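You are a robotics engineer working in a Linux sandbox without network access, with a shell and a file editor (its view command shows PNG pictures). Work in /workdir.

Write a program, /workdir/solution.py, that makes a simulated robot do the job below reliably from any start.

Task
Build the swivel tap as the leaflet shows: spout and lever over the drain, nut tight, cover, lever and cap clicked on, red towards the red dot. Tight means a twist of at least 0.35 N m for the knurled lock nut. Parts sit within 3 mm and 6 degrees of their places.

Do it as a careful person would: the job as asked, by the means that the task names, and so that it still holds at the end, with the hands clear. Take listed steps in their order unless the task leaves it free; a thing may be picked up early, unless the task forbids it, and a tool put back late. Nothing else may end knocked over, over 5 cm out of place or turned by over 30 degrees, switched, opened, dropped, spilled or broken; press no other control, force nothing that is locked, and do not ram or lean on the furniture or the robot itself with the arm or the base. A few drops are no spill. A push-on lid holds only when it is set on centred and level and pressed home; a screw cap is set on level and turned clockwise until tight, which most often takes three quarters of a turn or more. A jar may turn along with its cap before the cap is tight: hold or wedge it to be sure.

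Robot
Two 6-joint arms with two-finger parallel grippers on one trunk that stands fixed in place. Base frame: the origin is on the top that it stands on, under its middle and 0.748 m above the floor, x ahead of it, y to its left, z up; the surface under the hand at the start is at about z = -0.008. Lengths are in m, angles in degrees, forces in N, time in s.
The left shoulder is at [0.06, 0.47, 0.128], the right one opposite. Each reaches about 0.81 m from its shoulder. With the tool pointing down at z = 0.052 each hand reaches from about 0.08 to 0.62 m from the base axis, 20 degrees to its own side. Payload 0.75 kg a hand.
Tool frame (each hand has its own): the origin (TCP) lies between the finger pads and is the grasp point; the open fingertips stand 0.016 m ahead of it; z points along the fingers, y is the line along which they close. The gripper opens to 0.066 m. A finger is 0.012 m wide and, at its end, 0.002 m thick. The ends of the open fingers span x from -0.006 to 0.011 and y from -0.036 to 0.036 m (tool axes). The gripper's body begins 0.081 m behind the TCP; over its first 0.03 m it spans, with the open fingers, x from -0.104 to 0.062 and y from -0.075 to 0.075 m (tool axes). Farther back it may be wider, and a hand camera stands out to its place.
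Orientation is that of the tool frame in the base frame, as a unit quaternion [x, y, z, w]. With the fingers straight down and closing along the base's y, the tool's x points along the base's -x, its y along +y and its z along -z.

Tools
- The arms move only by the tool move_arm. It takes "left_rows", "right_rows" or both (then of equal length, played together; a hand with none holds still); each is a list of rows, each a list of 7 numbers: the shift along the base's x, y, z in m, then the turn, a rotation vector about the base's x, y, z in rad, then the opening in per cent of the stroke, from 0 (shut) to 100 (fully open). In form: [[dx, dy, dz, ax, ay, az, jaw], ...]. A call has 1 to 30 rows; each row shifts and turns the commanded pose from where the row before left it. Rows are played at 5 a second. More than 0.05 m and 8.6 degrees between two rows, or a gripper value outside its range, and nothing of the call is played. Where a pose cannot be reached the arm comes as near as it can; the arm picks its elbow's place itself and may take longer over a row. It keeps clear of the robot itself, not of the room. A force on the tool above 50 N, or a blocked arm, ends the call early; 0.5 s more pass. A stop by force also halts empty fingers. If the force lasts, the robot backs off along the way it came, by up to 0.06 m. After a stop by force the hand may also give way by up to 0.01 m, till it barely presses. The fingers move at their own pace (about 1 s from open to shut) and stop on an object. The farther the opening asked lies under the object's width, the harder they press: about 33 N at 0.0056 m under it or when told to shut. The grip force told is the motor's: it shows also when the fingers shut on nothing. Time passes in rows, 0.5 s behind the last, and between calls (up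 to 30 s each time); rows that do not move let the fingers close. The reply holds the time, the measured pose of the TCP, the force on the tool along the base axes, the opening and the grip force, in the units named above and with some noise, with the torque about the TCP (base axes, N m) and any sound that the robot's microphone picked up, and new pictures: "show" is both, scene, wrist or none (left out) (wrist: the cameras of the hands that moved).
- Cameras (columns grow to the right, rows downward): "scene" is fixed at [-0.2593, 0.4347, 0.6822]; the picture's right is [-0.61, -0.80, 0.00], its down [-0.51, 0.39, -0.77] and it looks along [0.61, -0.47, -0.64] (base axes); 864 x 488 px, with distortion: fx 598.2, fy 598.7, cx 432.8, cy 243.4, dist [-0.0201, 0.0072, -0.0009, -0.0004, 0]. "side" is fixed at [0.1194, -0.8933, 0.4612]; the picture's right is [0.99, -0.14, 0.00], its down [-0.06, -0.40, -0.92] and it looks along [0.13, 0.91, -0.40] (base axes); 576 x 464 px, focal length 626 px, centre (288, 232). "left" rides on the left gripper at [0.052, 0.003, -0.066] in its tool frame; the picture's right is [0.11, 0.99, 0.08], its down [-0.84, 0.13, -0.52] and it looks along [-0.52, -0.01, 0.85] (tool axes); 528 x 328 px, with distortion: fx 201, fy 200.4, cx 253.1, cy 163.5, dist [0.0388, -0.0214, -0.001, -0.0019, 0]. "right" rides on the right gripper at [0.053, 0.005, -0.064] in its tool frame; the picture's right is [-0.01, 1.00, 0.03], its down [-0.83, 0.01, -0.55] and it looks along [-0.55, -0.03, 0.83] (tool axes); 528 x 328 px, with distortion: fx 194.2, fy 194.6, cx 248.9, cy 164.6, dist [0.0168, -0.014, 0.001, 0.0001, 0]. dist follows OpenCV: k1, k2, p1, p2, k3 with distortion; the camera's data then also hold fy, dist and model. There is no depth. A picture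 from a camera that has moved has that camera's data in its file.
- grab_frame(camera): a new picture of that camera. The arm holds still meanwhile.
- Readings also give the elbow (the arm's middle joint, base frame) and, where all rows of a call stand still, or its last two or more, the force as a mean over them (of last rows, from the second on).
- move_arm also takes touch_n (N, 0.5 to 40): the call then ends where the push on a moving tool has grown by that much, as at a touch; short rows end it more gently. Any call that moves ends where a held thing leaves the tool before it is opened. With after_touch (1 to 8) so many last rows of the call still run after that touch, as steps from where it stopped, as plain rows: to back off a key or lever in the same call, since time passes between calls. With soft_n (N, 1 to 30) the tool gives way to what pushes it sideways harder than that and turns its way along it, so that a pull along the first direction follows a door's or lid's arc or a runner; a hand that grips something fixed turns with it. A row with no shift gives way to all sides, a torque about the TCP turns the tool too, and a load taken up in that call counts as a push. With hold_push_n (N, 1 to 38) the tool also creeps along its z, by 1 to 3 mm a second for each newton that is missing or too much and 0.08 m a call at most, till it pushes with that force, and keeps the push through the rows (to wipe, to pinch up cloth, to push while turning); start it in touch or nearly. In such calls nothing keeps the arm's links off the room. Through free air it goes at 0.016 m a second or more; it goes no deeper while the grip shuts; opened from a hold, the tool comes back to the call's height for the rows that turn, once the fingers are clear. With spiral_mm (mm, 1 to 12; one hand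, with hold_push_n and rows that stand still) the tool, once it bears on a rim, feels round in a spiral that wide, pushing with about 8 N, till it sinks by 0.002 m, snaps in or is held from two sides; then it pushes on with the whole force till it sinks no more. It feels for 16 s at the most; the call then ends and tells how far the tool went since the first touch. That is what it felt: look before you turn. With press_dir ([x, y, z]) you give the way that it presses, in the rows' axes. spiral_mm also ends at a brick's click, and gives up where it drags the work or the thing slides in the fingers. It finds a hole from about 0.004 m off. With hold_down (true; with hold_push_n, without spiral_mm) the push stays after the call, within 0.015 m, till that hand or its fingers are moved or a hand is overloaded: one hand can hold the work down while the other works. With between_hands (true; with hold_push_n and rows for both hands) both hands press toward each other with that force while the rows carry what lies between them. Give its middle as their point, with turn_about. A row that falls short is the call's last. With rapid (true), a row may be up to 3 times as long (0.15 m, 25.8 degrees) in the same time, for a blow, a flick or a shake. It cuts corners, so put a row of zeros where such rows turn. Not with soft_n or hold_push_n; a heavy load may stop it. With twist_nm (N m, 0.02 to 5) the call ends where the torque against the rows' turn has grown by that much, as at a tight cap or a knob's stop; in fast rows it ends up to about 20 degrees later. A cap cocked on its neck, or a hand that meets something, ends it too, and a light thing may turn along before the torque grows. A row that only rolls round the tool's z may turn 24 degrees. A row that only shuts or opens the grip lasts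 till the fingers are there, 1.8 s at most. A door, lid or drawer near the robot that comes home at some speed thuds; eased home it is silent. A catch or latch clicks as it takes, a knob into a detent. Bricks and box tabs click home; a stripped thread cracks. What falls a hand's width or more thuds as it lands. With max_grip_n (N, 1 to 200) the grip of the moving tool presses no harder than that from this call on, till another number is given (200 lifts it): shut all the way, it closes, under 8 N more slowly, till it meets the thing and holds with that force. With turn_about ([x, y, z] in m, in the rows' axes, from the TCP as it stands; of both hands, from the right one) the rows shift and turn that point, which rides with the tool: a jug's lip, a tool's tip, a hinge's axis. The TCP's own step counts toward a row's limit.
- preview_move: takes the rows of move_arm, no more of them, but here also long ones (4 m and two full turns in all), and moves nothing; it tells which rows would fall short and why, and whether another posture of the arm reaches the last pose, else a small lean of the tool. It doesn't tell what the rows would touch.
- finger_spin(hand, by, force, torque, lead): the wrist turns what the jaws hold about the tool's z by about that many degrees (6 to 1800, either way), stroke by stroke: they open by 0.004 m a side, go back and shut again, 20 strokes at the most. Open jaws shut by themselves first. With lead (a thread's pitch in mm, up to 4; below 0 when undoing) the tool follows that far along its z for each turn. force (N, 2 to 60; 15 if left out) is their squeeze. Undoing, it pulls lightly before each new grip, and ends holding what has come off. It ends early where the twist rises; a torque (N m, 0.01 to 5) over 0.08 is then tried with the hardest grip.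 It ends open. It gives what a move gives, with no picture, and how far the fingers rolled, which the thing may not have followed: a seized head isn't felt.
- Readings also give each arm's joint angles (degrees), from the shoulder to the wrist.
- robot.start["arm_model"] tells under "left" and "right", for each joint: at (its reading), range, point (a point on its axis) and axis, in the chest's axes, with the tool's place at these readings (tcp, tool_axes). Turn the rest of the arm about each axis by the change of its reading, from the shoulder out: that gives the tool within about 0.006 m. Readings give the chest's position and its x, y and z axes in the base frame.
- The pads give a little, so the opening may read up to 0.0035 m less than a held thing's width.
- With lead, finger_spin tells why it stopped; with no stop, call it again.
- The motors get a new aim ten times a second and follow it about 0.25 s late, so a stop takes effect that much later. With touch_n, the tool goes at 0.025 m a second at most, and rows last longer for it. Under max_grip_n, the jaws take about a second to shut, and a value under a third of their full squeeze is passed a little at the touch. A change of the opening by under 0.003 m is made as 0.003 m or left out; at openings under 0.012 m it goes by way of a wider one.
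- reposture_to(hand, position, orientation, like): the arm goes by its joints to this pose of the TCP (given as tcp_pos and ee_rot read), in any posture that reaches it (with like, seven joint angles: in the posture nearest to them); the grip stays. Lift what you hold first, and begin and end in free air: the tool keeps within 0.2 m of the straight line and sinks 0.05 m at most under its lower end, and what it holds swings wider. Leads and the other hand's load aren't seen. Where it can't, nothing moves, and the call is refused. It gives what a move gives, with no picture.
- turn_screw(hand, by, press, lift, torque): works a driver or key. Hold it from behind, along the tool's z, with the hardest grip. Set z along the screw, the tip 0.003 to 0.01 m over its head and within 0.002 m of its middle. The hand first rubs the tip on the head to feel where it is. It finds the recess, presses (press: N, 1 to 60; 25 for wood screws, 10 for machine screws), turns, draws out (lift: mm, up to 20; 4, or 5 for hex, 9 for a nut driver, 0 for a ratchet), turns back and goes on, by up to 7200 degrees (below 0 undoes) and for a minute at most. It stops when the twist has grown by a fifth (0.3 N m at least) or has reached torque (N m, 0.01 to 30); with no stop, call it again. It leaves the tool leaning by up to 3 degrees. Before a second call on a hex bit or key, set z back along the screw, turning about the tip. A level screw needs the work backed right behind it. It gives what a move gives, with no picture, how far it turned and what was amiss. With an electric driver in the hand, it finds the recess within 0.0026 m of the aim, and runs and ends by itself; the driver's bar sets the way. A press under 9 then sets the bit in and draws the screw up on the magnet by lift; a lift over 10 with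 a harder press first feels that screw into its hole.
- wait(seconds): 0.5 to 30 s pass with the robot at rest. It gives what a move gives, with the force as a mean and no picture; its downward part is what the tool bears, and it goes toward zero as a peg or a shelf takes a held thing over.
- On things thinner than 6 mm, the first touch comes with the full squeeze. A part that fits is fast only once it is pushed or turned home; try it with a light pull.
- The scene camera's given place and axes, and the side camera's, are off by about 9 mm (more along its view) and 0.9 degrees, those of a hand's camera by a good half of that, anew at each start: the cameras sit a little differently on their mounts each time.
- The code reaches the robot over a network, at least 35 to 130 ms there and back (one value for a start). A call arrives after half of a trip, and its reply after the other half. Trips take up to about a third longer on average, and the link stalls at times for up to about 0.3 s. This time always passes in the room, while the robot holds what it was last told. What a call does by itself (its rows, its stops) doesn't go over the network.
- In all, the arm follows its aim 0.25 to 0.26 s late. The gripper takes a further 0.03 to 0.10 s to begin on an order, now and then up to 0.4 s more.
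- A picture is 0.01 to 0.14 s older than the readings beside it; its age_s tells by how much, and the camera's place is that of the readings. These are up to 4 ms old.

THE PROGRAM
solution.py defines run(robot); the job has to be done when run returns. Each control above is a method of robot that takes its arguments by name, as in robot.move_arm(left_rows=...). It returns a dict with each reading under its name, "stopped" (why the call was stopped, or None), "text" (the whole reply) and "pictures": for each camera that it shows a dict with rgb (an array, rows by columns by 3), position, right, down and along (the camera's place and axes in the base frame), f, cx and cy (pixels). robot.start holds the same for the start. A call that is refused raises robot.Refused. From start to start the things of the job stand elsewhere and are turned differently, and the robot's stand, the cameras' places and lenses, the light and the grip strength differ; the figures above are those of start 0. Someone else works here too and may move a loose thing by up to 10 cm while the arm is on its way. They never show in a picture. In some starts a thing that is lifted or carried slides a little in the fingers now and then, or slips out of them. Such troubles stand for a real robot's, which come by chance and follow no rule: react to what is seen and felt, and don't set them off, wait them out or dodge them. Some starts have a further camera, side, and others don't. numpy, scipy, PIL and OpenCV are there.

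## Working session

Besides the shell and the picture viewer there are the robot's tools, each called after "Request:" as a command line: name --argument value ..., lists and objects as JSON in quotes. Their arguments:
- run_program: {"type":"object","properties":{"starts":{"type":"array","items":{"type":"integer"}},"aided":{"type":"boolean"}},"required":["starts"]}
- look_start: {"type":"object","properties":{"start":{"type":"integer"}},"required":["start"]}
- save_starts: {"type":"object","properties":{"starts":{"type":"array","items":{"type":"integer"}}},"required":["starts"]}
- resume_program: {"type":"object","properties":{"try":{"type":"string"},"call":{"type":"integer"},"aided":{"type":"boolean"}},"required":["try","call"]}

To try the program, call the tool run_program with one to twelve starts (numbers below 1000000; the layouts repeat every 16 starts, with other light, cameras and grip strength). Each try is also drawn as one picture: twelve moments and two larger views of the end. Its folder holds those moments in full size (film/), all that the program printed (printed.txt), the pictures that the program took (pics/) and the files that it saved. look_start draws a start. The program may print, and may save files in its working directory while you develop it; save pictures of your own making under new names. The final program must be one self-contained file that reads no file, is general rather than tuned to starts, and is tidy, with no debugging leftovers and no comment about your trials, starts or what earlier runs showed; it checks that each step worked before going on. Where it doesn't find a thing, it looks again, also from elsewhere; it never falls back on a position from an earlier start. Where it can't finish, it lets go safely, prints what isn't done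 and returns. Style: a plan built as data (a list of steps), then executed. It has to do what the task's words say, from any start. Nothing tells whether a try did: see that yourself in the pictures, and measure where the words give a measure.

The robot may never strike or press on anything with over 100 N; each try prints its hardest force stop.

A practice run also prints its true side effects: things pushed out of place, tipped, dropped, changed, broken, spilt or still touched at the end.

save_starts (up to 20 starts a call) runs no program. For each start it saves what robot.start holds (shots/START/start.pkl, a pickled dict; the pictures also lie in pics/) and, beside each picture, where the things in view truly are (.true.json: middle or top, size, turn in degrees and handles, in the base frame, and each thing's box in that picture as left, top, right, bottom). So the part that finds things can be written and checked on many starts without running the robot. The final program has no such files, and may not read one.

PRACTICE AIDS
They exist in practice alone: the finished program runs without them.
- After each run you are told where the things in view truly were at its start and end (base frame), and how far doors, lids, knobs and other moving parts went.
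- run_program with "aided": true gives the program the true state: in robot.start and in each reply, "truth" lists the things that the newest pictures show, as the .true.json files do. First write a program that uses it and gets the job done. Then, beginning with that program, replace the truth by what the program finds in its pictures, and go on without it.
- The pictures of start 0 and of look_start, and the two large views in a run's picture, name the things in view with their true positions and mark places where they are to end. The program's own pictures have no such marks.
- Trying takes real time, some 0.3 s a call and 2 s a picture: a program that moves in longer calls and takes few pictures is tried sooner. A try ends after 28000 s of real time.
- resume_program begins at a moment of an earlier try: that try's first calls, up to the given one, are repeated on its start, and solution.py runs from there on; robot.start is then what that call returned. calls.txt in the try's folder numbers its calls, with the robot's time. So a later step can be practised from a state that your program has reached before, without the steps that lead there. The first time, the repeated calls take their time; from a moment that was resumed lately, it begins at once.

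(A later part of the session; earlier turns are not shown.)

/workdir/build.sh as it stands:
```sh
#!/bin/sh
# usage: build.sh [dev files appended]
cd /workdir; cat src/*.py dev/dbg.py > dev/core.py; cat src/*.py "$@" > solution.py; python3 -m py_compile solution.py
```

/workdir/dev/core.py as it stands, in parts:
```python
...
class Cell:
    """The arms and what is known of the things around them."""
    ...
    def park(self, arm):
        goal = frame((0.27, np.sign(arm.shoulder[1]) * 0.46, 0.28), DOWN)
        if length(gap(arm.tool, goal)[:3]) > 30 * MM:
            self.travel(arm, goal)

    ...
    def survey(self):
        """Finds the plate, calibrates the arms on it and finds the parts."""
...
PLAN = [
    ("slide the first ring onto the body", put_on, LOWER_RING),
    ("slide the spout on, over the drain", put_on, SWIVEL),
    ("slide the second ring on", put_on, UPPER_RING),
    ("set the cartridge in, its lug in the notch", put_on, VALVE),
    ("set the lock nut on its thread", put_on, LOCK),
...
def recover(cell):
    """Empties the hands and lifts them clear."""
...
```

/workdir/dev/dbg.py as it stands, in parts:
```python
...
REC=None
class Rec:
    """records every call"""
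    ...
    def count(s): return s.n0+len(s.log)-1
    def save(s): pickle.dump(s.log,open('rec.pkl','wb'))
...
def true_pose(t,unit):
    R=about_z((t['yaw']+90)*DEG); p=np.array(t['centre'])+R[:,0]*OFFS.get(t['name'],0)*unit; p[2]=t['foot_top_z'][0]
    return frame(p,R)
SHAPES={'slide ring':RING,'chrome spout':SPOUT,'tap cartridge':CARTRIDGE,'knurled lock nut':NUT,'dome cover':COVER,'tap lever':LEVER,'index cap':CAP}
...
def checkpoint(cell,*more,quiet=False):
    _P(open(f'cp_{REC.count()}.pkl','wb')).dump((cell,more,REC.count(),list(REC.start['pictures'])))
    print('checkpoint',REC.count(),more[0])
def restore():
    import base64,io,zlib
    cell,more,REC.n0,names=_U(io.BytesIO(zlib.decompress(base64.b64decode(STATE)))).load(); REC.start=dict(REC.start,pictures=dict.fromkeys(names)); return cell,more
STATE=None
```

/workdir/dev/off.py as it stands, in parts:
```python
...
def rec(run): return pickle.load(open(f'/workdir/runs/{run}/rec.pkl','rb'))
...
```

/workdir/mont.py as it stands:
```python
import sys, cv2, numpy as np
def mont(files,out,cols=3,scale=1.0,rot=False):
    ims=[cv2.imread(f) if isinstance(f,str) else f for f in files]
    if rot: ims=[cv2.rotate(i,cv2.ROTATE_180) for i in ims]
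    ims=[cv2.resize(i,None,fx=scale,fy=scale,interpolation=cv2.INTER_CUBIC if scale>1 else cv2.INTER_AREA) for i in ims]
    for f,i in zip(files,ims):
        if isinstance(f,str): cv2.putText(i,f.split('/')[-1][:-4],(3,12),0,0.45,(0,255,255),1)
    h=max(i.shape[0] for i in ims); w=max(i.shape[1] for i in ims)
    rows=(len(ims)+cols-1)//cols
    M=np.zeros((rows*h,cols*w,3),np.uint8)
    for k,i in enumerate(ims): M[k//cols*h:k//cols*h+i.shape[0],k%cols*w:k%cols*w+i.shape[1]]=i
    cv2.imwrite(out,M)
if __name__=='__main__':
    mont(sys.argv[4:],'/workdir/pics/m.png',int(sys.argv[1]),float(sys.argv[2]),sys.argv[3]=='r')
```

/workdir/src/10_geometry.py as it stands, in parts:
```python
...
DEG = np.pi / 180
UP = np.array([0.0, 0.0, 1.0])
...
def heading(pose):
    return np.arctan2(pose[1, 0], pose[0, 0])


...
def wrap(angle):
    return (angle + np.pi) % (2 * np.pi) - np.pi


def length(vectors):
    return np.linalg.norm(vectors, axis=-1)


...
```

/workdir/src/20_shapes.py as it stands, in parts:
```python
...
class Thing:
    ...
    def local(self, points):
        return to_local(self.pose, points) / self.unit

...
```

```bash
cd /workdir && cat > dev/h.py <<'E'
import traceback, builtins
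LOG=open('log.txt','w')
def print(*a): builtins.print(*a,file=LOG,flush=True)
def say(*a): print(*a); builtins.print(*a)
_trace=trace
def trace(*a):
    if a[0]!='checkpoint': _trace(*a)
def truly(c,out=print):
    REC.grab_frame(camera='scene'); u=c.plate.unit; o=[]
    for t in REC.truth:
        if t['name'] in SHAPES:
            P=true_pose(t,u); l=c.plate.local(P[:3,3])
            if length(l[:2])<30: o.append((l[2],f"{t['name'].split()[-1]} z{l[2]:.1f}"+(f" a{wrap(heading(P)-heading(c.plate.pose))/DEG:.0f}" if SHAPES[t['name']].keyed else '')+(f" t{t['tilt']}" if t['tilt'] else '')))
    out('   TRUE',', '.join(s for _,s in sorted(o)))
def run(robot):
    r=Rec(robot); t0=time.time(); c=None
    try:
        if STATE: c,(i0,)=restore()
        else: c=Cell(r); c.survey(); i0=0; print('plate',c.plate.position,c.plate.unit,c.red_side,len(c.loose))
        for i,(name,do,f) in list(enumerate(PLAN))[i0:LAST]:
            checkpoint(c,i)
            for k in range(5):
                try: do(c,f); print('DONE',name,r.count(),round(time.time()-t0)); truly(c); break
                except Trouble as e: say('TROUBLE',r.count(),str(e)[:90]); recover(c)
            else: say('GAVE UP',name); break
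        for a in c.arms: c.park(a)
    except Exception: say(traceback.format_exc()[-500:])
    finally: r.save()
    say('calls',r.count(),'t',round(time.time()-t0))
    if c and c.plate: truly(c,say)
LAST=99
E
./build.sh dev/dbg.py dev/h.py
```

```text
(no output)
```

Request:
run_program --starts '[1,3,4,5]' --aided true

```text
start 1: the program ran to its end; ended at 1296 s after 662 calls; force stops 1, the hardest at 50 N; side effects: none; picture: runs/034_start1/film.png
truly, at the start (base frame, m): slide ring middle [0.295, 0.434, -0.002], turned 24.0 degrees; chrome spout middle [0.385, -0.091, 0.014], turned 172.0 degrees; slide ring middle [0.068, 0.179, -0.002], turned 104.0 degrees; tap cartridge middle [0.311, 0.25, 0.025], turned -107.0 degrees; knurled lock nut middle [0.23, -0.33, 0.001], turned 120.0 degrees; dome cover middle [0.113, -0.305, 0.006], turned -176.0 degrees; tap lever middle [0.438, 0.23, 0.008], turned -57.0 degrees; index cap middle [0.205, -0.036, -0.002], turned 56.0 degrees; plumbing toolbox lid middle [0.711, 0.508, 0.172], turned to -0.0 degrees (shut 0.0, open 105.0); duct tape middle [0.566, -0.433, 0.019], turned -115.0 degrees; plumbing toolbox middle [0.712, 0.508, 0.059], turned -96.0 degrees
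truly, at the end (base frame, m): slide ring middle [0.369, 0.079, 0.095], turned -147.0 degrees; chrome spout middle [0.314, 0.088, 0.069], turned -98.0 degrees; slide ring middle [0.37, 0.08, 0.044], turned -69.0 degrees; tap cartridge middle [0.368, 0.08, 0.111], turned -99.0 degrees; knurled lock nut middle [0.37, 0.08, 0.112], turned 102.0 degrees; dome cover middle [0.37, 0.08, 0.112], turned -139.0 degrees; tap lever middle [0.337, 0.084, 0.142], turned -98.0 degrees; index cap middle [0.37, 0.08, 0.157], turned -98.0 degrees; duct tape middle [0.566, -0.433, 0.019], turned -115.0 degrees
truly, parts that move: plumbing toolbox lid turns from 0 (shut) to 105 (open) degrees: -0 at the start, -0 to -0 on the way, -0 at the end
TROUBLE 423 stopped in row 3 (right hand): the force on the tool passed its limit at 50 N (the reading
TROUBLE 448 the fingers do not get down beside the cover
calls 661 t 1298
   TRUE ring z35.8, spout z42.5 a-0 t1, cartridge z74.1 a-1, ring z84.6, cover z92.3, nut z97.1, lever z120.0 a-0, cap z143.0 a-0

start 3: the program ran to its end; ended at 1198 s after 632 calls; force stops 0; side effects: none; picture: runs/034_start3/film.png
truly, at the start (base frame, m): slide ring middle [0.087, 0.131, -0.003], turned -87.0 degrees; chrome spout middle [0.255, 0.269, 0.015], turned 82.0 degrees; slide ring middle [0.122, 0.328, -0.003], turned 150.0 degrees; tap cartridge middle [0.085, 0.048, 0.025], turned 111.0 degrees; knurled lock nut middle [0.096, -0.2, 0.001], turned 50.0 degrees; dome cover middle [0.297, -0.337, 0.006], turned -138.0 degrees; tap lever middle [0.233, -0.233, 0.008], turned 33.0 degrees; index cap middle [0.166, -0.314, -0.002], turned 146.0 degrees; leaflet middle [0.549, -0.109, 0.131], turned -81.0 degrees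; plumbing toolbox lid middle [0.616, 0.42, 0.171], turned to -0.0 degrees (shut 0.0, open 105.0)
truly, at the end (base frame, m): 
truly, parts that move: plumbing toolbox lid turns from 0 (shut) to 105 (open) degrees: -0 at the start, -0 to -0 on the way, -0 at the end
calls 631 t 1177
   TRUE ring z35.9, spout z42.3 a-1 t1, cartridge z73.7 a-1, ring z83.8, cover z92.1, nut z96.7, lever z119.8 a-1, cap z142.8 a0

start 4: the program ran to its end; ended at 1095 s after 575 calls; force stops 0; side effects: none; picture: runs/034_start4/film.png
truly, at the start (base frame, m): slide ring middle [0.157, -0.034, 0.001], turned 33.0 degrees; chrome spout middle [0.234, 0.309, 0.016], turned 168.0 degrees; slide ring middle [0.319, 0.325, 0.001], turned 128.0 degrees; tap cartridge middle [0.478, 0.081, 0.025], turned 133.0 degrees; knurled lock nut middle [0.375, -0.282, 0.004], turned -115.0 degrees; dome cover middle [0.322, -0.098, 0.008], turned -18.0 degrees; tap lever middle [0.402, 0.156, 0.01], turned -36.0 degrees; index cap middle [0.139, -0.089, 0.001], turned -19.0 degrees; leaflet middle [0.658, -0.009, 0.138], turned -92.0 degrees
truly, at the end (base frame, m): slide ring middle [0.404, 0.044, 0.088], turned -125.0 degrees; chrome spout middle [0.353, 0.048, 0.065], turned -95.0 degrees; slide ring middle [0.403, 0.044, 0.043], turned -116.0 degrees; tap cartridge middle [0.402, 0.044, 0.102], turned -96.0 degrees; dome cover middle [0.403, 0.044, 0.103], turned 7.0 degrees; tap lever middle [0.374, 0.047, 0.13], turned -96.0 degrees; index cap middle [0.403, 0.044, 0.143], turned -97.0 degrees; duct tape middle [0.618, -0.499, 0.023], turned -134.0 degrees; plumbing toolbox lid middle [0.699, 0.439, 0.16], turned to -0.0 degrees (shut 0.0, open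 105.0)
truly, parts that move: plumbing toolbox lid turns from 0 (shut) to 105 (open) degrees: -0 at the start, -0 to -0 on the way, -0 at the end
calls 574 t 1100
   TRUE ring z36.3, spout z42.7 a0 t1, cartridge z73.8 a-1, ring z84.5, cover z93.0, lever z119.8 a-1, cap z143.4 a-2

start 5: the program ran to its end; ended at 889 s after 436 calls; force stops 0; side effects: none; picture: runs/034_start5/film.png
truly, at the start (base frame, m): slide ring middle [0.152, 0.122, -0.005], turned 60.0 degrees; chrome spout middle [0.262, 0.389, 0.011], turned -34.0 degrees; slide ring middle [0.383, 0.17, -0.005], turned 20.0 degrees; tap cartridge middle [0.379, -0.092, 0.02], turned 33.0 degrees; knurled lock nut middle [0.261, -0.361, -0.001], turned 80.0 degrees; dome cover middle [0.225, -0.127, 0.003], turned -137.0 degrees; tap lever middle [0.35, -0.177, 0.005], turned 75.0 degrees; index cap middle [0.517, -0.189, -0.004], turned -154.0 degrees; leaflet middle [0.64, 0.067, 0.12], turned -89.0 degrees
truly, at the end (base frame, m): slide ring middle [0.366, 0.019, 0.084], turned 63.0 degrees; chrome spout middle [0.316, 0.017, 0.06], turned -88.0 degrees; slide ring middle [0.367, 0.019, 0.038], turned 22.0 degrees; tap cartridge middle [0.365, 0.019, 0.098], turned -89.0 degrees; knurled lock nut middle [0.367, 0.019, 0.098], turned 110.0 degrees; dome cover middle [0.225, -0.127, 0.003], turned -137.0 degrees; tap lever middle [0.35, -0.177, 0.005], turned 75.0 degrees; index cap middle [0.517, -0.189, -0.004], turned -154.0 degrees; plumbing toolbox lid middle [0.622, 0.501, 0.148], turned to -0.0 degrees (shut 0.0, open 105.0); plumbing toolbox middle [0.623, 0.501, 0.049], turned -100.0 degrees
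truly, parts that move: plumbing toolbox lid turns from 0 (shut) to 105 (open) degrees: -0 at the start, -0 to -0 on the way, -0 at the end
TROUBLE 357 stopped in row 5 (left hand): the held thing left the tool; the commanded pose is now the 
TROUBLE 372 stopped in row 4 (left hand): the held thing left the tool; the commanded pose is now the 
TROUBLE 392 stopped in row 5 (left hand): the held thing left the tool; the commanded pose is now the 
TROUBLE 410 stopped in row 5 (left hand): the held thing left the tool; the commanded pose is now the 
TROUBLE 427 stopped in row 5 (left hand): the held thing left the tool; the commanded pose is now the 
GAVE UP tighten the lock nut
calls 435 t 766
   TRUE ring z36.4, spout z41.7 a-1 t2, cartridge z74.6 a-2, ring z84.1 t2, nut z96.9
```

```bash
cd /workdir && grep -n -B2 -A40 "== cover" runs/034_start1/log.txt | cut -c1-260 | head -48; echo; sed -n '/DONE set the lock/,$p' runs/034_start5/log.txt | cut -c1-200 | sed -n '1,62p' | grep -v "turn [0-9]* -\?0.0"
```

```text
255-   TRUE ring z35.8, spout z40.6 a-0 t2, cartridge z74.1 a-1, ring z83.7 t2, nut z97.1
256-checkpoint 382 7
257:[382] == cover right 7.87 True -30
258-[386] measure cover [-1.6 2.8 2.3 | 0.0 0.0 -0.0] 0.77/150 lean 0.0 true-est [ 1. -3. -1.] yaw -0 tilt 0
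259-[388] measure cover [-1.6 1.3 2.1 | 0.0 0.0 0.1] 0.82/151 lean 0.0 true-est [ 1. -3. -1.] yaw -0 tilt 0
260-[392] closed [-0.1 0.7 0.2 | 0.1 -0.0 0.2] r w54.7 g33 F[-1.  1.  1.]
261-[394]   own cover [-2.3 1.5 1.7 | 0.1 0.1 -0.0] 0.94/131 lean 0.4 true-est [ 2. -3. -1.] yaw -0 tilt 0
262-[394] load cover [-2.3 1.6 1.7 | 0.1 0.1 -0.0] 0.95/131 lean 0.4 true-est [ 2. -3. -1.] yaw -0 tilt 0 r w54.7 g33 F[ 0. -1.  1.]
263-[396] posts 25 0.218
264-[399] tap left plate [-0.2 -1.3 -0.3 | 0.0 0.0 -0.0] 1.00/16 lean 0.0 
265-[400] tap right plate [-0.0 -0.0 0.2 | 0.0 0.0 0.0] 0.88/25 lean 0.0 
266-[400]   own cover [0.1 0.0 0.0 | -0.0 0.1 0.0] 0.86/131 lean 0.5 true-est [-2.  1.  0.] yaw -0 tilt 1
267-[400] load cover [-0.1 -0.3 0.2 | 0.0 0.1 0.0] 0.75/269 lean 0.5 true-est [-2.  2.  0.] yaw -0 tilt 1 r w54.7 g33 F[-1. -2. -0.]
268-[403] over [-1.3 -2.6 4.6 | 6.7 -3.8 -0.0] r w54.7 g33 F[-2. -5. -2.]
269-[404] touch [-0.3 -1.9 1.4 | 7.2 -4.1 -0.1] r w54.7 g32 F[1. 2. 2.]
270-[405] slid [-0.4 0.4 0.8 | 7.3 -3.8 -0.1] r w54.7 g33 F[-10. -15.   0.]
271-[406] level [-0.2 0.4 -3.4 | -0.0 -0.2 -0.2] r w54.7 g33 F[ -8. -15.   0.]
272-[407] in [-0.8 -0.5 -7.6 | -0.2 0.1 -0.1] r w54.7 g33 F[3. 4. 2.]
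273-[408] down 1.5 0 [-0.5 -1.1 4.4 | -0.1 0.0 -0.3] r w54.7 g32 F[3. 5. 1.]
274-[409] down 1 0 [-0.4 -0.8 2.8 | 0.0 -0.0 -0.2] r w54.7 g33 F[1. 2. 2.]
275-[410] down 2.14 0 [-0.2 -0.1 1.0 | 0.2 -0.2 -0.2] r w54.7 g33 F[3. 6. 6.]
276-[411] down 2.39 0 [-0.2 -0.5 1.0 | 0.2 -0.2 -0.2] r w54.7 g33 F[-2. -2.  2.]
277-[412] down 5.39 1 [-0.4 -0.5 1.0 | 0.3 -0.3 -0.1] r w54.7 g32 F[-2. -4.  6.]
278-[413] down 8.39 2 [-0.7 -0.7 0.9 | 0.0 0.1 0.1] r w54.7 g33 F[ 4.  8. 10.]
279-[414] down 11.4 3 [-0.7 -0.8 0.6 | 0.0 0.1 0.1] r w54.7 g32 F[ 6. 12. 11.]
280-[415] down 14.4 4 [-0.7 -0.7 0.5 | 0.4 0.0 -0.0] r w54.7 g32 F[ 6. 11. 12.]
281-[416] down 17.4 5 [-0.8 -0.8 0.6 | 0.0 0.1 -0.1] r w54.7 g33 F[ 7. 13. 14.]
282-[417] down 20.4 6 [-0.8 -0.8 0.5 | 0.0 0.1 0.1] r w54.7 g33 F[ 4.  7. 14.]
283-[418] down 23.4 7 [-0.8 -0.8 0.5 | -0.2 0.2 0.0] r w54.7 g33 F[ 8. 14. 18.]
284-[419] down 26.4 8 [-0.9 -0.7 0.5 | -0.2 0.2 0.0] r w54.7 g33 F[ 7. 15. 20.]
285-[420] down 29.4 9 [-0.9 -0.7 0.4 | -0.2 0.2 0.0] r w54.7 g33 F[15. 27. 25.]
286-[421] down 32.4 10 [-0.8 -0.8 0.3 | -0.1 0.1 0.2] r w54.7 g32 F[14. 26. 27.]
287-[422] down 35.4 11 [-0.8 -0.8 0.3 | -0.1 0.1 0.2] r w54.7 g33 F[13. 23. 27.]
288-   [423]>> heard: snap | stopped in row 3 (right hand): the force on the tool passed its limit at 50 N (the readings are from after the stop); the commanded pose is now the measured one
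289-TROUBLE 423 stopped in row 3 (right hand): the force on the tool passed its limit at 50 N (the reading
290-   [430]>> heard: pop
291-[431]   own cover [0.2 0.1 -0.2 | -0.0 -0.0 0.0] 0.89/131 lean 0.2 true-est [1. 1. 0.] yaw -0 tilt 0
292-[431] load cover [0.2 0.1 -0.2 | -0.0 -0.0 0.0] 0.89/131 lean 0.2 true-est [1. 1. 0.] yaw -0 tilt 0 r w54.7 g32 F[ 0. -0. -1.]
293:[438] == cover left 4.87 True -20
294-[441] measure cover [-0.0 0.0 1.3 | 0.0 0.0 -0.0] 0.75/151 lean 0.0 true-est [ 0.  1. -0.] yaw -0 tilt 0
295-[443] measure cover [-0.1 0.6 0.9 | 0.0 0.0 -0.1] 0.67/150 lean 0.1 true-est [-0.  1. -0.] yaw -0 tilt 0
296-TROUBLE 448 the fingers do not get down beside the cover
297:[454] == cover left 5.01 True -20
298-[456] measure cover [-0.6 1.4 1.3 | 0.0 0.0 -0.0] 0.75/152 lean 0.1 true-est [-0.  1. -0.] yaw -0 tilt 0
299-[458] measure cover [-0.4 0.5 1.1 | 0.0 0.0 0.1] 0.72/151 lean 0.1 true-est [-0.  1. -0.] yaw -0 tilt 0
300-[471] closed [-1.4 0.8 -2.5 | 0.3 0.4 0.2] l w54.7 g33 F[-1.  3. -0.]
301-[473]   own cover [-0.5 1.2 1.3 | 0.2 0.2 0.0] 0.78/128 lean 0.1 true-est [-1.  1.  0.] yaw -0 tilt 0
302-[473] load cover [-0.5 1.2 1.3 | 0.2 0.2 0.0] 0.78/128 lean 0.1 true-est [-1.  1.  0.] yaw -0 tilt 0 l w54.7 g33 F[  8. -13.  -1.]

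DONE set the lock nut on its thread 276 522
   TRUE ring z36.4, spout z41.7 a-1 t2, cartridge z74.6 a-1, ring z84.1 t2, nut z101.1
checkpoint 277 5
[292] shut [-0.5 0.9 1.5 | -0.0 0.3 0.1] l w42.9 g33 F[-3.  2.  0.]
[293] turn 30 0 [-0.001   0.0005  0.0012] l w42.9 g32 F[-2.  4.  4.]
[295] turn 90 0 [-0.002   0.0012  0.0006] l w42.9 g32 F[ 1. -2. 10.]
[296] turn 120 0 [-0.0021  0.0018  0.0005] l w42.9 g33 F[-6.  7.  5.]
[316] shut [-0.1 -0.2 1.2 | -0.2 -0.1 0.1] l w42.9 g33 F[ 6. -8.  5.]
[336] shut [0.0 -0.0 -0.8 | -0.0 0.1 0.1] l w42.2 g33 F[ 0. -1.  0.]
[353] shut [0.2 -0.2 -0.7 | 0.2 0.0 -0.1] l w42.9 g33 F[-0.  1.  0.]
[356] turn 990 -0.195 [-0.0153 -0.0036 -0.0008] l w35.8 g32 F[-7.  8.  3.]
   [357]>> stopped in row 5 (left hand): the held thing left the tool; the commanded pose is now the measured one
TROUBLE 357 stopped in row 5 (left hand): the held thing left the tool; the commanded pose is now the 
[369] shut [0.2 -0.8 0.2 | 0.1 0.1 0.0] l w42.9 g33 F[-2.  3.  0.]
   [372]>> stopped in row 4 (left hand): the held thing left the tool; the commanded pose is now the measured one
TROUBLE 372 stopped in row 4 (left hand): the held thing left the tool; the commanded pose is now the 
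[390] shut [0.6 -1.4 1.0 | -0.5 -0.2 0.0] l w42.2 g33 F[0. 0. 1.]
[391] turn 30 0 [-0.0029 -0.0085  0.0013] l w38.7 g32 F[  5. -12.   1.]
   [392]>> stopped in row 5 (left hand): the held thing left the tool; the commanded pose is now the measured one
TROUBLE 392 stopped in row 5 (left hand): the held thing left the tool; the commanded pose is now the 
[408] shut [0.1 -0.4 0.4 | -0.1 -0.2 -0.1] l w42.2 g32 F[ 5. -6.  1.]
[409] turn 30 0 [-0.0027 -0.0069  0.001 ] l w40.6 g33 F[ 0. -4.  0.]
   [410]>> stopped in row 5 (left hand): the held thing left the tool; the commanded pose is now the measured one
TROUBLE 410 stopped in row 5 (left hand): the held thing left the tool; the commanded pose is now the 
[425] shut [-0.3 0.6 -0.5 | 0.0 -0.0 -0.1] l w42.2 g33 F[-1.  2.  0.]
[426] turn 30 0 [-0.0029 -0.0087 -0.0006] l w38.7 g32 F[ 1. -7.  1.]
   [427]>> stopped in row 5 (left hand): the held thing left the tool; the commanded pose is now the measured one
TROUBLE 427 stopped in row 5 (left hand): the held thing left the tool; the commanded pose is now the 
GAVE UP tighten the lock nut
calls 435 t 766
   TRUE ring z36.4, spout z41.7 a-1 t2, cartridge z74.6 a-2, ring z84.1 t2, nut z96.9
```

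```bash
cd /workdir/dev && cat > t35.py <<'E'
from off import *
import sys
for run,a,b in [('034_start5',336,358),('034_start5',369,373),('034_start5',390,393)]:
    L=rec(run)
    for i in range(a,b):
        r=L[i][2]
        if 'left_width' in r: print(i,r['left_tcp_pos'],r['left_wrist_torque'],r['left_wrist_force'],r['left_width'],r['left_joint angles'][-1])
    print()
E
python3 t35.py; cd ..; for s in 1 3 4; do grep -B9 "DONE tighten" runs/034_start$s/log.txt | cut -c1-150; done; sed -n 1,14p runs/034_start5/log.txt | cut -c1-120
```

```text
336 [0.3678, 0.0166, 0.1101] [-0.01, 0.14, 0.0] [0.1, -0.7, 0.4] 0.0422 165.0
337 [0.3667, 0.0166, 0.1101] [-0.05, -0.11, 0.07] [1.7, -5.0, 3.2] 0.0422 135.2
338 [0.3659, 0.0167, 0.11] [-0.27, -0.3, 0.08] [-3.7, 2.9, -0.3] 0.0422 105.3
339 [0.365, 0.0174, 0.1098] [-0.09, -0.08, 0.13] [1.2, -3.1, 6.8] 0.0422 75.1
340 [0.3649, 0.0186, 0.1097] [-0.28, 0.0, 0.11] [-4.7, 7.7, -0.1] 0.0422 45.6
341 [0.3654, 0.0195, 0.1094] [0.06, -0.17, 0.13] [-8.7, 11.6, 0.1] 0.0422 15.2
342 [0.3665, 0.0201, 0.1096] [0.25, -0.13, 0.09] [-0.4, 1.2, 2.1] 0.0422 -14.9
343 [0.3676, 0.0202, 0.1093] [0.13, -0.14, 0.08] [-5.6, 8.3, 1.2] 0.0422 -44.8
344 [0.3682, 0.0199, 0.1094] [0.23, 0.07, 0.07] [0.4, -1.0, 0.2] 0.0422 -74.7
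345 [0.3688, 0.0191, 0.1093] [0.23, 0.02, 0.1] [-3.8, 5.3, 0.1] 0.0422 -104.8
346 [0.3689, 0.0183, 0.1091] [0.28, 0.02, 0.11] [0.6, -0.6, -0.2] 0.0422 -134.7
347 [0.3689, 0.0182, 0.1091] [0.05, -0.15, 0.07] [-2.3, 3.1, 0.0] 0.0422 -134.9
348 [0.3693, 0.0185, 0.1091] [-0.06, -0.04, 0.01] [0.1, -0.2, -0.7] 0.0595 -134.9
349 [0.3701, 0.0201, 0.1046] [-0.08, -0.02, -0.09] [0.9, -1.3, -2.9] 0.0595 45.1
350 [0.3686, 0.0202, 0.1102] [-0.01, -0.06, 0.0] [-3.0, 5.0, -1.5] 0.0595 164.6
351 [0.3686, 0.0164, 0.1083] [-0.09, -0.01, -0.02] [-1.6, 2.4, -1.0] 0.0595 164.8
352 [0.3684, 0.0162, 0.109] [-0.06, -0.04, 0.02] [-0.1, 1.2, -0.5] 0.0595 164.9
353 [0.368, 0.0164, 0.109] [-0.04, -0.01, 0.04] [-0.5, 0.6, 0.1] 0.0429 164.9
354 [0.3669, 0.0161, 0.1089] [-0.09, -0.3, 0.09] [-1.3, 0.5, -0.9] 0.0429 135.5
355 [0.3648, 0.0156, 0.109] [-0.24, -0.31, 0.1] [-7.5, 7.5, 0.1] 0.0426 105.3
356 [0.3525, 0.0131, 0.1088] [-0.03, -0.07, -0.09] [-7.4, 7.5, 2.7] 0.0358 74.9
357 [0.3434, 0.0037, 0.1108] [0.04, -0.01, 0.01] [1.1, -3.4, 0.8] 0.0 45.3

369 [0.368, 0.0158, 0.1134] [-0.06, 0.21, -0.04] [-1.5, 3.3, 0.1] 0.0429 165.0
370 [0.3664, 0.015, 0.1132] [0.03, 0.02, 0.26] [-3.3, 3.3, 0.9] 0.0426 135.6
371 [0.3597, 0.0096, 0.1138] [-0.22, -0.24, 0.27] [-3.4, -0.3, 0.4] 0.039 105.7
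372 [0.3456, 0.0049, 0.1142] [0.09, 0.0, 0.02] [0.4, -2.9, 1.3] 0.0 82.7

390 [0.3684, 0.0152, 0.1142] [-0.03, 0.1, 0.0] [0.3, 0.3, 0.9] 0.0422 164.9
391 [0.3649, 0.0081, 0.1145] [0.01, 0.05, 0.15] [5.1, -12.5, 1.3] 0.0387 135.3
392 [0.3505, -0.0007, 0.1138] [-0.02, -0.06, -0.06] [-1.1, 1.1, -0.2] 0.0 107.5

[361] turn 810 -0.015 [-0.0004 -0.0001 -0.0015] l w47.3 g33 F[-2.  2. -0.]
[362] turn 840 -0.015 [-0.0005 -0.0001 -0.0017] l w47.3 g33 F[-2.  2. -1.]
[363] turn 870 -0.025 [-0.0006 -0.     -0.0018] l w47.3 g33 F[ 1. -2.  0.]
[364] turn 900 -0.055 [-0.0006 -0.     -0.002 ] l w47.3 g32 F[-2.  2.  1.]
[371] shut [0.0 -0.6 0.4 | -0.2 0.0 -0.1] l w47.2 g32 F[ 1. -4. -1.]
[372] turn 930 0.005 [-0.0003 -0.0007  0.0003] l w47.2 g33 F[-1. -1.  0.]
[373] turn 960 0.005 [-0.0008 -0.0006 -0.0001] l w47.2 g33 F[ 2. -4.  5.]
[374] turn 990 -0.045 [-0.001  -0.0004 -0.0001] l w47.2 g33 F[-2. -1.  0.]
[375] turn 1020 1.02 [-0.0013 -0.0001 -0.0002] l w47.2 g33 F[-2. -1.  5.]
DONE tighten the lock nut 378 725
[400] turn 810 0.02 [-0.0006  0.0004 -0.0016] r w49.2 g33 F[1. 1. 0.]
[401] turn 840 0.02 [-0.0006  0.0004 -0.0018] r w49.2 g33 F[ 3.  4. -1.]
[402] turn 870 0.02 [-0.0007  0.0003 -0.002 ] r w49.2 g33 F[-0.  1.  1.]
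[403] turn 900 0.01 [-0.0007  0.0004 -0.0021] r w49.2 g32 F[ 1.  0. -0.]
[409] shut [0.1 1.0 -0.8 | 0.1 -0.3 0.2] r w49.6 g33 F[-1. -2. -0.]
[410] turn 930 0.02 [ 0.0004  0.0006 -0.0009] r w49.6 g33 F[ 3.  5. -0.]
[411] turn 960 0.01 [ 0.0007  0.0002 -0.0014] r w49.6 g33 F[ 3.  4. -0.]
[412] turn 990 0.03 [ 0.0005 -0.0002 -0.0015] r w49.6 g33 F[4. 4. 2.]
[413] turn 1020 0.92 [ 0.0002 -0.0011 -0.0014] r w48.8 g30 F[4. 2. 5.]
DONE tighten the lock nut 416 751
[375] turn 720 0.03 [ 0.0005  0.0005 -0.0009] l w42.0 g33 F[ 4. -6.  4.]
[376] turn 750 -0.01 [ 0.0005  0.0007 -0.0011] l w42.0 g32 F[ 5. -8.  2.]
[377] turn 780 0 [ 0.0007  0.0007 -0.0012] l w42.0 g32 F[ 1. -1. -0.]
[378] turn 810 -0.08 [ 0.0008  0.0007 -0.0014] l w42.0 g32 F[ 6. -7.  6.]
[379] turn 840 0.03 [ 0.0011  0.0004 -0.0017] l w42.0 g32 F[ 4. -5.  0.]
[380] turn 870 0.01 [ 0.0011  0.0003 -0.0018] l w42.0 g33 F[ 1. -0.  0.]
[381] turn 900 0.21 [ 0.0008  0.0002 -0.0019] l w42.0 g32 F[-2.  2.  1.]
[387] shut [1.4 -1.2 0.4 | -0.4 -0.3 0.1] l w42.2 g33 F[ 6. -9.  4.]
[388] turn 930 0.62 [-0.0002 -0.0062  0.0006] l w41.8 g31 F[-0. -4.  0.]
DONE tighten the lock nut 391 746
[67] stock slide ring 0.71 true-est [ 1. -3.  2.] yaw 0 tilt 0
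[67] stock slide ring 0.647 true-est [ 1. -1.  2.] yaw 0 tilt 0
[67] stock lock nut 0.626 true-est [-4. -2.  2.] yaw 0 tilt 0
[67] stock cover 0.535 true-est [-2. -2.  2.] yaw -0 tilt 0
[67] stock spout 0.491 true-est [ 2. -1.  2.] yaw -1 tilt 0
[67] stock cartridge 0.622 true-est [-2. -3.  2.] yaw 1 tilt 0
[67] stock cap 0.789 true-est [-3. -4.  2.] yaw 1 tilt 0
[67] stock lever 0.599 true-est [-2. -2.  2.] yaw -0 tilt 0
plate [ 0.367   0.0216 -0.0003] 0.000942559702069156 1.0 8
checkpoint 67 0
[67] == slide ring left 1.55 True 0
[70] measure slide ring [1.4 -0.5 1.9 | 0.0 -0.0 -0.0] 0.87/182 lean 0.0 true-est [-0. -3. -0.] yaw 0 tilt 0
[72] measure slide ring [0.5 -0.6 2.1 | 0.0 -0.0 0.0] 0.91/181 lean 0.0 true-est [-1. -3. -0.] yaw 0 tilt 0
[82] closed [-0.6 -0.7 1.1 | 0.0 0.1 -0.3] l w49.0 g32 F[-1. -0.  5.]
```

```bash
cd /workdir; for s in 1 3 4; do echo $s; grep -A1 "heard" runs/034_start$s/log.txt | grep -v "^--" | cut -c1-130; done; cd dev; cat > t36.py <<'E'
from off import *
import sys
run,arm,a,b=sys.argv[1:5]
L=rec(run)
for i in range(int(a),int(b)):
    n,k,r=L[i]
    if f'{arm}_rows' in k: print(i,len(k[f'{arm}_rows']),(np.sum(k[f'{arm}_rows'],0)[:3]*1000).round(1),(np.array(r[f'{arm}_tcp_pos'])*1000).round(1),r[f'{arm}_wrist_force'],r[f'{arm}_width'],r[f'{arm}_joint angles'],[l[:150] for l in r['text'].split('\n') if 'allow' in l])
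    else: print(i,n)
E
python3 t36.py 034_start1 left 439 473
```

```text
1
   [423]>> heard: snap | stopped in row 3 (right hand): the force on the tool passed its limit at 50 N (the readings are from afte
TROUBLE 423 stopped in row 3 (right hand): the force on the tool passed its limit at 50 N (the reading
   [430]>> heard: pop
[431]   own cover [0.2 0.1 -0.2 | -0.0 -0.0 0.0] 0.89/131 lean 0.2 true-est [1. 1. 0.] yaw -0 tilt 0
   [499]>> heard: snap
[499] down 37 12 [0.3 0.7 0.2 | -0.0 0.0 -0.0] l w54.7 g32 F[ 11. -13.  28.]
   [574]>> heard: snap
[574] down 28 9 [-0.8 -0.1 0.9 | -0.3 -0.1 -0.1] l w51.3 g32 F[ 1. -1. 30.]
   [637]>> heard: snap
[637] down 19.2 6 [-0.8 0.5 -0.2 | -0.0 -0.2 -0.0] l w18.7 g33 F[-0. -0. 17.]
3
   [447]>> heard: snap
[447] down 5.37 1 [0.6 1.3 -0.0 | 0.4 -0.7 -0.0] r w57.0 g33 F[ 4. 11.  9.]
   [549]>> heard: snap
[549] down 19 6 [0.5 0.4 0.9 | 0.5 -0.3 -0.1] r w52.9 g33 F[ 3.  5. 14.]
   [611]>> heard: snap
[611] down 28.5 9 [0.8 0.7 1.0 | 0.5 -0.2 0.1] r w19.2 g33 F[ 6.  8. 30.]
4
   [426]>> heard: snap
[426] down 16.2 5 [0.2 0.3 -0.3 | 0.0 -0.0 -0.0] l w49.1 g33 F[ 4. -5. 14.]
   [497]>> heard: snap
[497] press 33.6 [0.5 -0.5 0.8 | -0.1 -0.1 0.0] l w20.0 g0 F[-5.  7. 24.]
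   [547]>> heard: snap
[547] down 34.3 11 [0.2 -0.2 -0.8 | -0.1 -0.2 0.1] l w16.7 g33 F[ 1. -2. 27.]
439 move_arm
440 30 [ 136.2 -533.8 -203.4] [395.4 -73.4  70.8] [-4.0, 4.3, 1.1] 0.0641 [58.0, 52.4, 0.0, 38.3, 1.2, 70.4, -0.9] ["left joints allow a turn about the tool's z of: [170.0, -170.0]"]
441 grab_frame
442 6 [  4.8   0.6 -31.5] [403.5 -68.7  30.1] [-2.0, 4.4, 0.2] 0.0641 [57.2, 55.5, 0.0, 39.8, 1.0, 67.5, -1.3] ["left joints allow a turn about the tool's z of: [170.0, -170.0]"]
443 grab_frame
444 3 [-1.  -1.9  4.3] [403.8 -69.3  30.7] [-4.3, 6.3, -1.1] 0.0641 [57.2, 55.5, 0.0, 39.7, 1.0, 67.4, -1.3] ["left joints allow a turn about the tool's z of: [170.0, -170.0]"]
445 3 [-0.9 -1.   2.7] [404.3 -71.8  33.1] [5.7, -9.2, -0.4] 0.0641 [57.3, 55.5, 0.0, 39.4, 1.0, 66.9, -1.1] ["left joints allow a turn about the tool's z of: [170.0, -170.0]"]
446 3 [-1.4  0.6  1.2] [403.  -70.3  28.8] [9.9, -14.3, -1.4] 0.0641 [57.3, 55.4, 0.0, 40.4, 0.9, 66.6, -1.0] ["left joints allow a turn about the tool's z of: [170.0, -170.0]"]
447 3 [-1.1  0.3  3.4] [401.5 -70.1  33.8] [6.2, -8.5, -0.6] 0.0641 [57.4, 54.8, 0.0, 40.5, 0.9, 67.0, -1.0] ["left joints allow a turn about the tool's z of: [170.0, -170.0]"]
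448 7 [  0.4  -0.9 -23.5] [399.2 -73.7  18.5] [3.5, -7.9, 0.9] 0.0641 [57.8, 55.1, 0.0, 43.1, 0.9, 63.3, -1.0] ["left joints allow a turn about the tool's z of: [170.0, -170.0]"]
449 4 [-0.8 -0.8  2.2] [398.3 -72.1  17.6] [-4.4, 6.0, -1.5] 0.0641 [57.8, 55.1, 0.0, 43.1, 0.9, 63.7, -1.1] ["left joints allow a turn about the tool's z of: [170.0, -170.0]"]
450 2 [0. 0. 0.] [398.3 -72.1  17.6] [-3.5, 5.9, -1.1] 0.0641 [57.8, 55.1, 0.0, 43.1, 0.9, 63.7, -1.1] ["left joints allow a turn about the tool's z of: [170.0, -170.0]"]
451 20 [ -2.7   4.4 166.3] [402.5 -71.4 179. ] [-0.7, 1.0, -2.5] 0.0641 [57.5, 46.9, 0.0, 29.8, 0.7, 76.9, -0.9] ["left joints allow a turn about the tool's z of: [170.0, -170.0]"]
452 move_arm
453 move_arm
454 move_arm
455 10 [   2.5   -2.5 -119.9] [401.6 -71.8  62.6] [4.6, -8.0, 0.0] 0.0641 [57.4, 53.7, 0.0, 37.4, 1.2, 70.4, -1.5] ["left joints allow a turn about the tool's z of: [170.0, -170.0]"]
456 grab_frame
457 5 [ -0.6   0.2 -25.9] [401.  -70.5  40.8] [0.5, 1.3, 0.1] 0.0641 [57.4, 54.1, 0.0, 40.7, 1.1, 67.1, -1.3] ["left joints allow a turn about the tool's z of: [170.0, -170.0]"]
458 grab_frame
459 3 [ 0.3 -0.5 -3.5] [400.3 -69.8  39.3] [-6.4, 10.4, -0.4] 0.0641 [57.4, 54.3, 0.0, 40.5, 1.2, 67.5, -1.2] ["left joints allow a turn about the tool's z of: [170.0, -170.0]"]
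460 3 [ 0.8 -0.6 -1.5] [401.4 -70.2  39.1] [-4.7, 6.4, -1.3] 0.0641 [57.4, 54.3, 0.0, 40.5, 0.9, 67.2, -0.9] ["left joints allow a turn about the tool's z of: [170.0, -170.0]"]
461 3 [ 0.1 -0.2 -1.5] [402.9 -71.9  37.8] [4.3, -5.6, 1.2] 0.0641 [57.4, 54.6, 0.0, 40.4, 0.8, 66.6, -1.0] ["left joints allow a turn about the tool's z of: [170.0, -170.0]"]
462 8 [ -0.6   0.6 -25.8] [400.3 -70.4   9.1] [-2.9, 4.7, 0.3] 0.0641 [57.6, 56.2, 0.0, 42.6, 0.7, 63.8, -0.6] ["left joints allow a turn about the tool's z of: [170.0, -170.0]"]
463 3 [ 1.  -0.2  0.6] [400.4 -72.5   9.7] [3.9, -5.3, 0.3] 0.0641 [57.6, 56.2, 0.0, 42.6, 1.0, 63.2, -1.4] ["left joints allow a turn about the tool's z of: [170.0, -170.0]"]
464 3 [0.6 1.  0.3] [401.8 -69.9   8. ] [-1.2, 1.1, -1.0] 0.0643 [57.4, 56.2, 0.0, 42.9, 1.1, 63.4, -1.2] ["left joints allow a turn about the tool's z of: [170.0, -170.0]"]
465 3 [-0.1 -0.4  1.2] [402.1 -70.3   7.9] [4.6, -8.1, 1.7] 0.0641 [57.4, 56.1, 0.0, 43.0, 1.1, 63.1, -1.2] ["left joints allow a turn about the tool's z of: [170.0, -170.0]"]
466 3 [-0.3 -0.1  1.2] [402.1 -70.2   8.2] [2.4, -4.0, 0.1] 0.0641 [57.4, 56.1, 0.0, 43.0, 1.1, 63.1, -1.2] ["left joints allow a turn about the tool's z of: [170.0, -170.0]"]
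467 3 [-0.3 -0.1  1.1] [402.1 -70.2   8.9] [2.0, -3.4, -1.3] 0.0641 [57.4, 56.1, 0.0, 42.8, 1.1, 63.3, -1.2] ["left joints allow a turn about the tool's z of: [170.0, -170.0]"]
468 3 [-0.3 -0.1  0.7] [402.1 -70.2   9. ] [2.0, -1.4, -0.5] 0.0641 [57.5, 56.1, 0.0, 42.8, 0.6, 63.4, -0.9] ["left joints allow a turn about the tool's z of: [170.0, -170.0]"]
469 3 [-0.4 -0.2  0.7] [401.6 -69.4   8.5] [-2.7, 4.1, -1.5] 0.0641 [57.5, 56.1, 0.0, 42.8, 0.6, 63.6, -0.9] ["left joints allow a turn about the tool's z of: [170.0, -170.0]"]
470 3 [-0.1 -0.6  0.9] [400.8 -70.7   8.2] [3.6, -5.4, -1.6] 0.0641 [57.5, 56.1, 0.0, 43.0, 1.0, 63.3, -0.9] ["left joints allow a turn about the tool's z of: [170.0, -170.0]"]
471 2 [0. 0. 0.] [400.1 -69.7   7.9] [-0.6, 3.0, -0.4] 0.0547 [57.5, 56.1, 0.0, 43.1, 1.0, 63.5, -0.9] ["left joints allow a turn about the tool's z of: [170.0, -170.0]"]
472 6 [-0.7  0.5 23.9] [400.2 -69.1  31.2] [8.5, -13.0, -1.1] 0.0547 [57.5, 54.4, 0.0, 41.8, 0.9, 66.2, -0.5] ["left joints allow a turn about the tool's z of: [170.0, -170.0]"]
```

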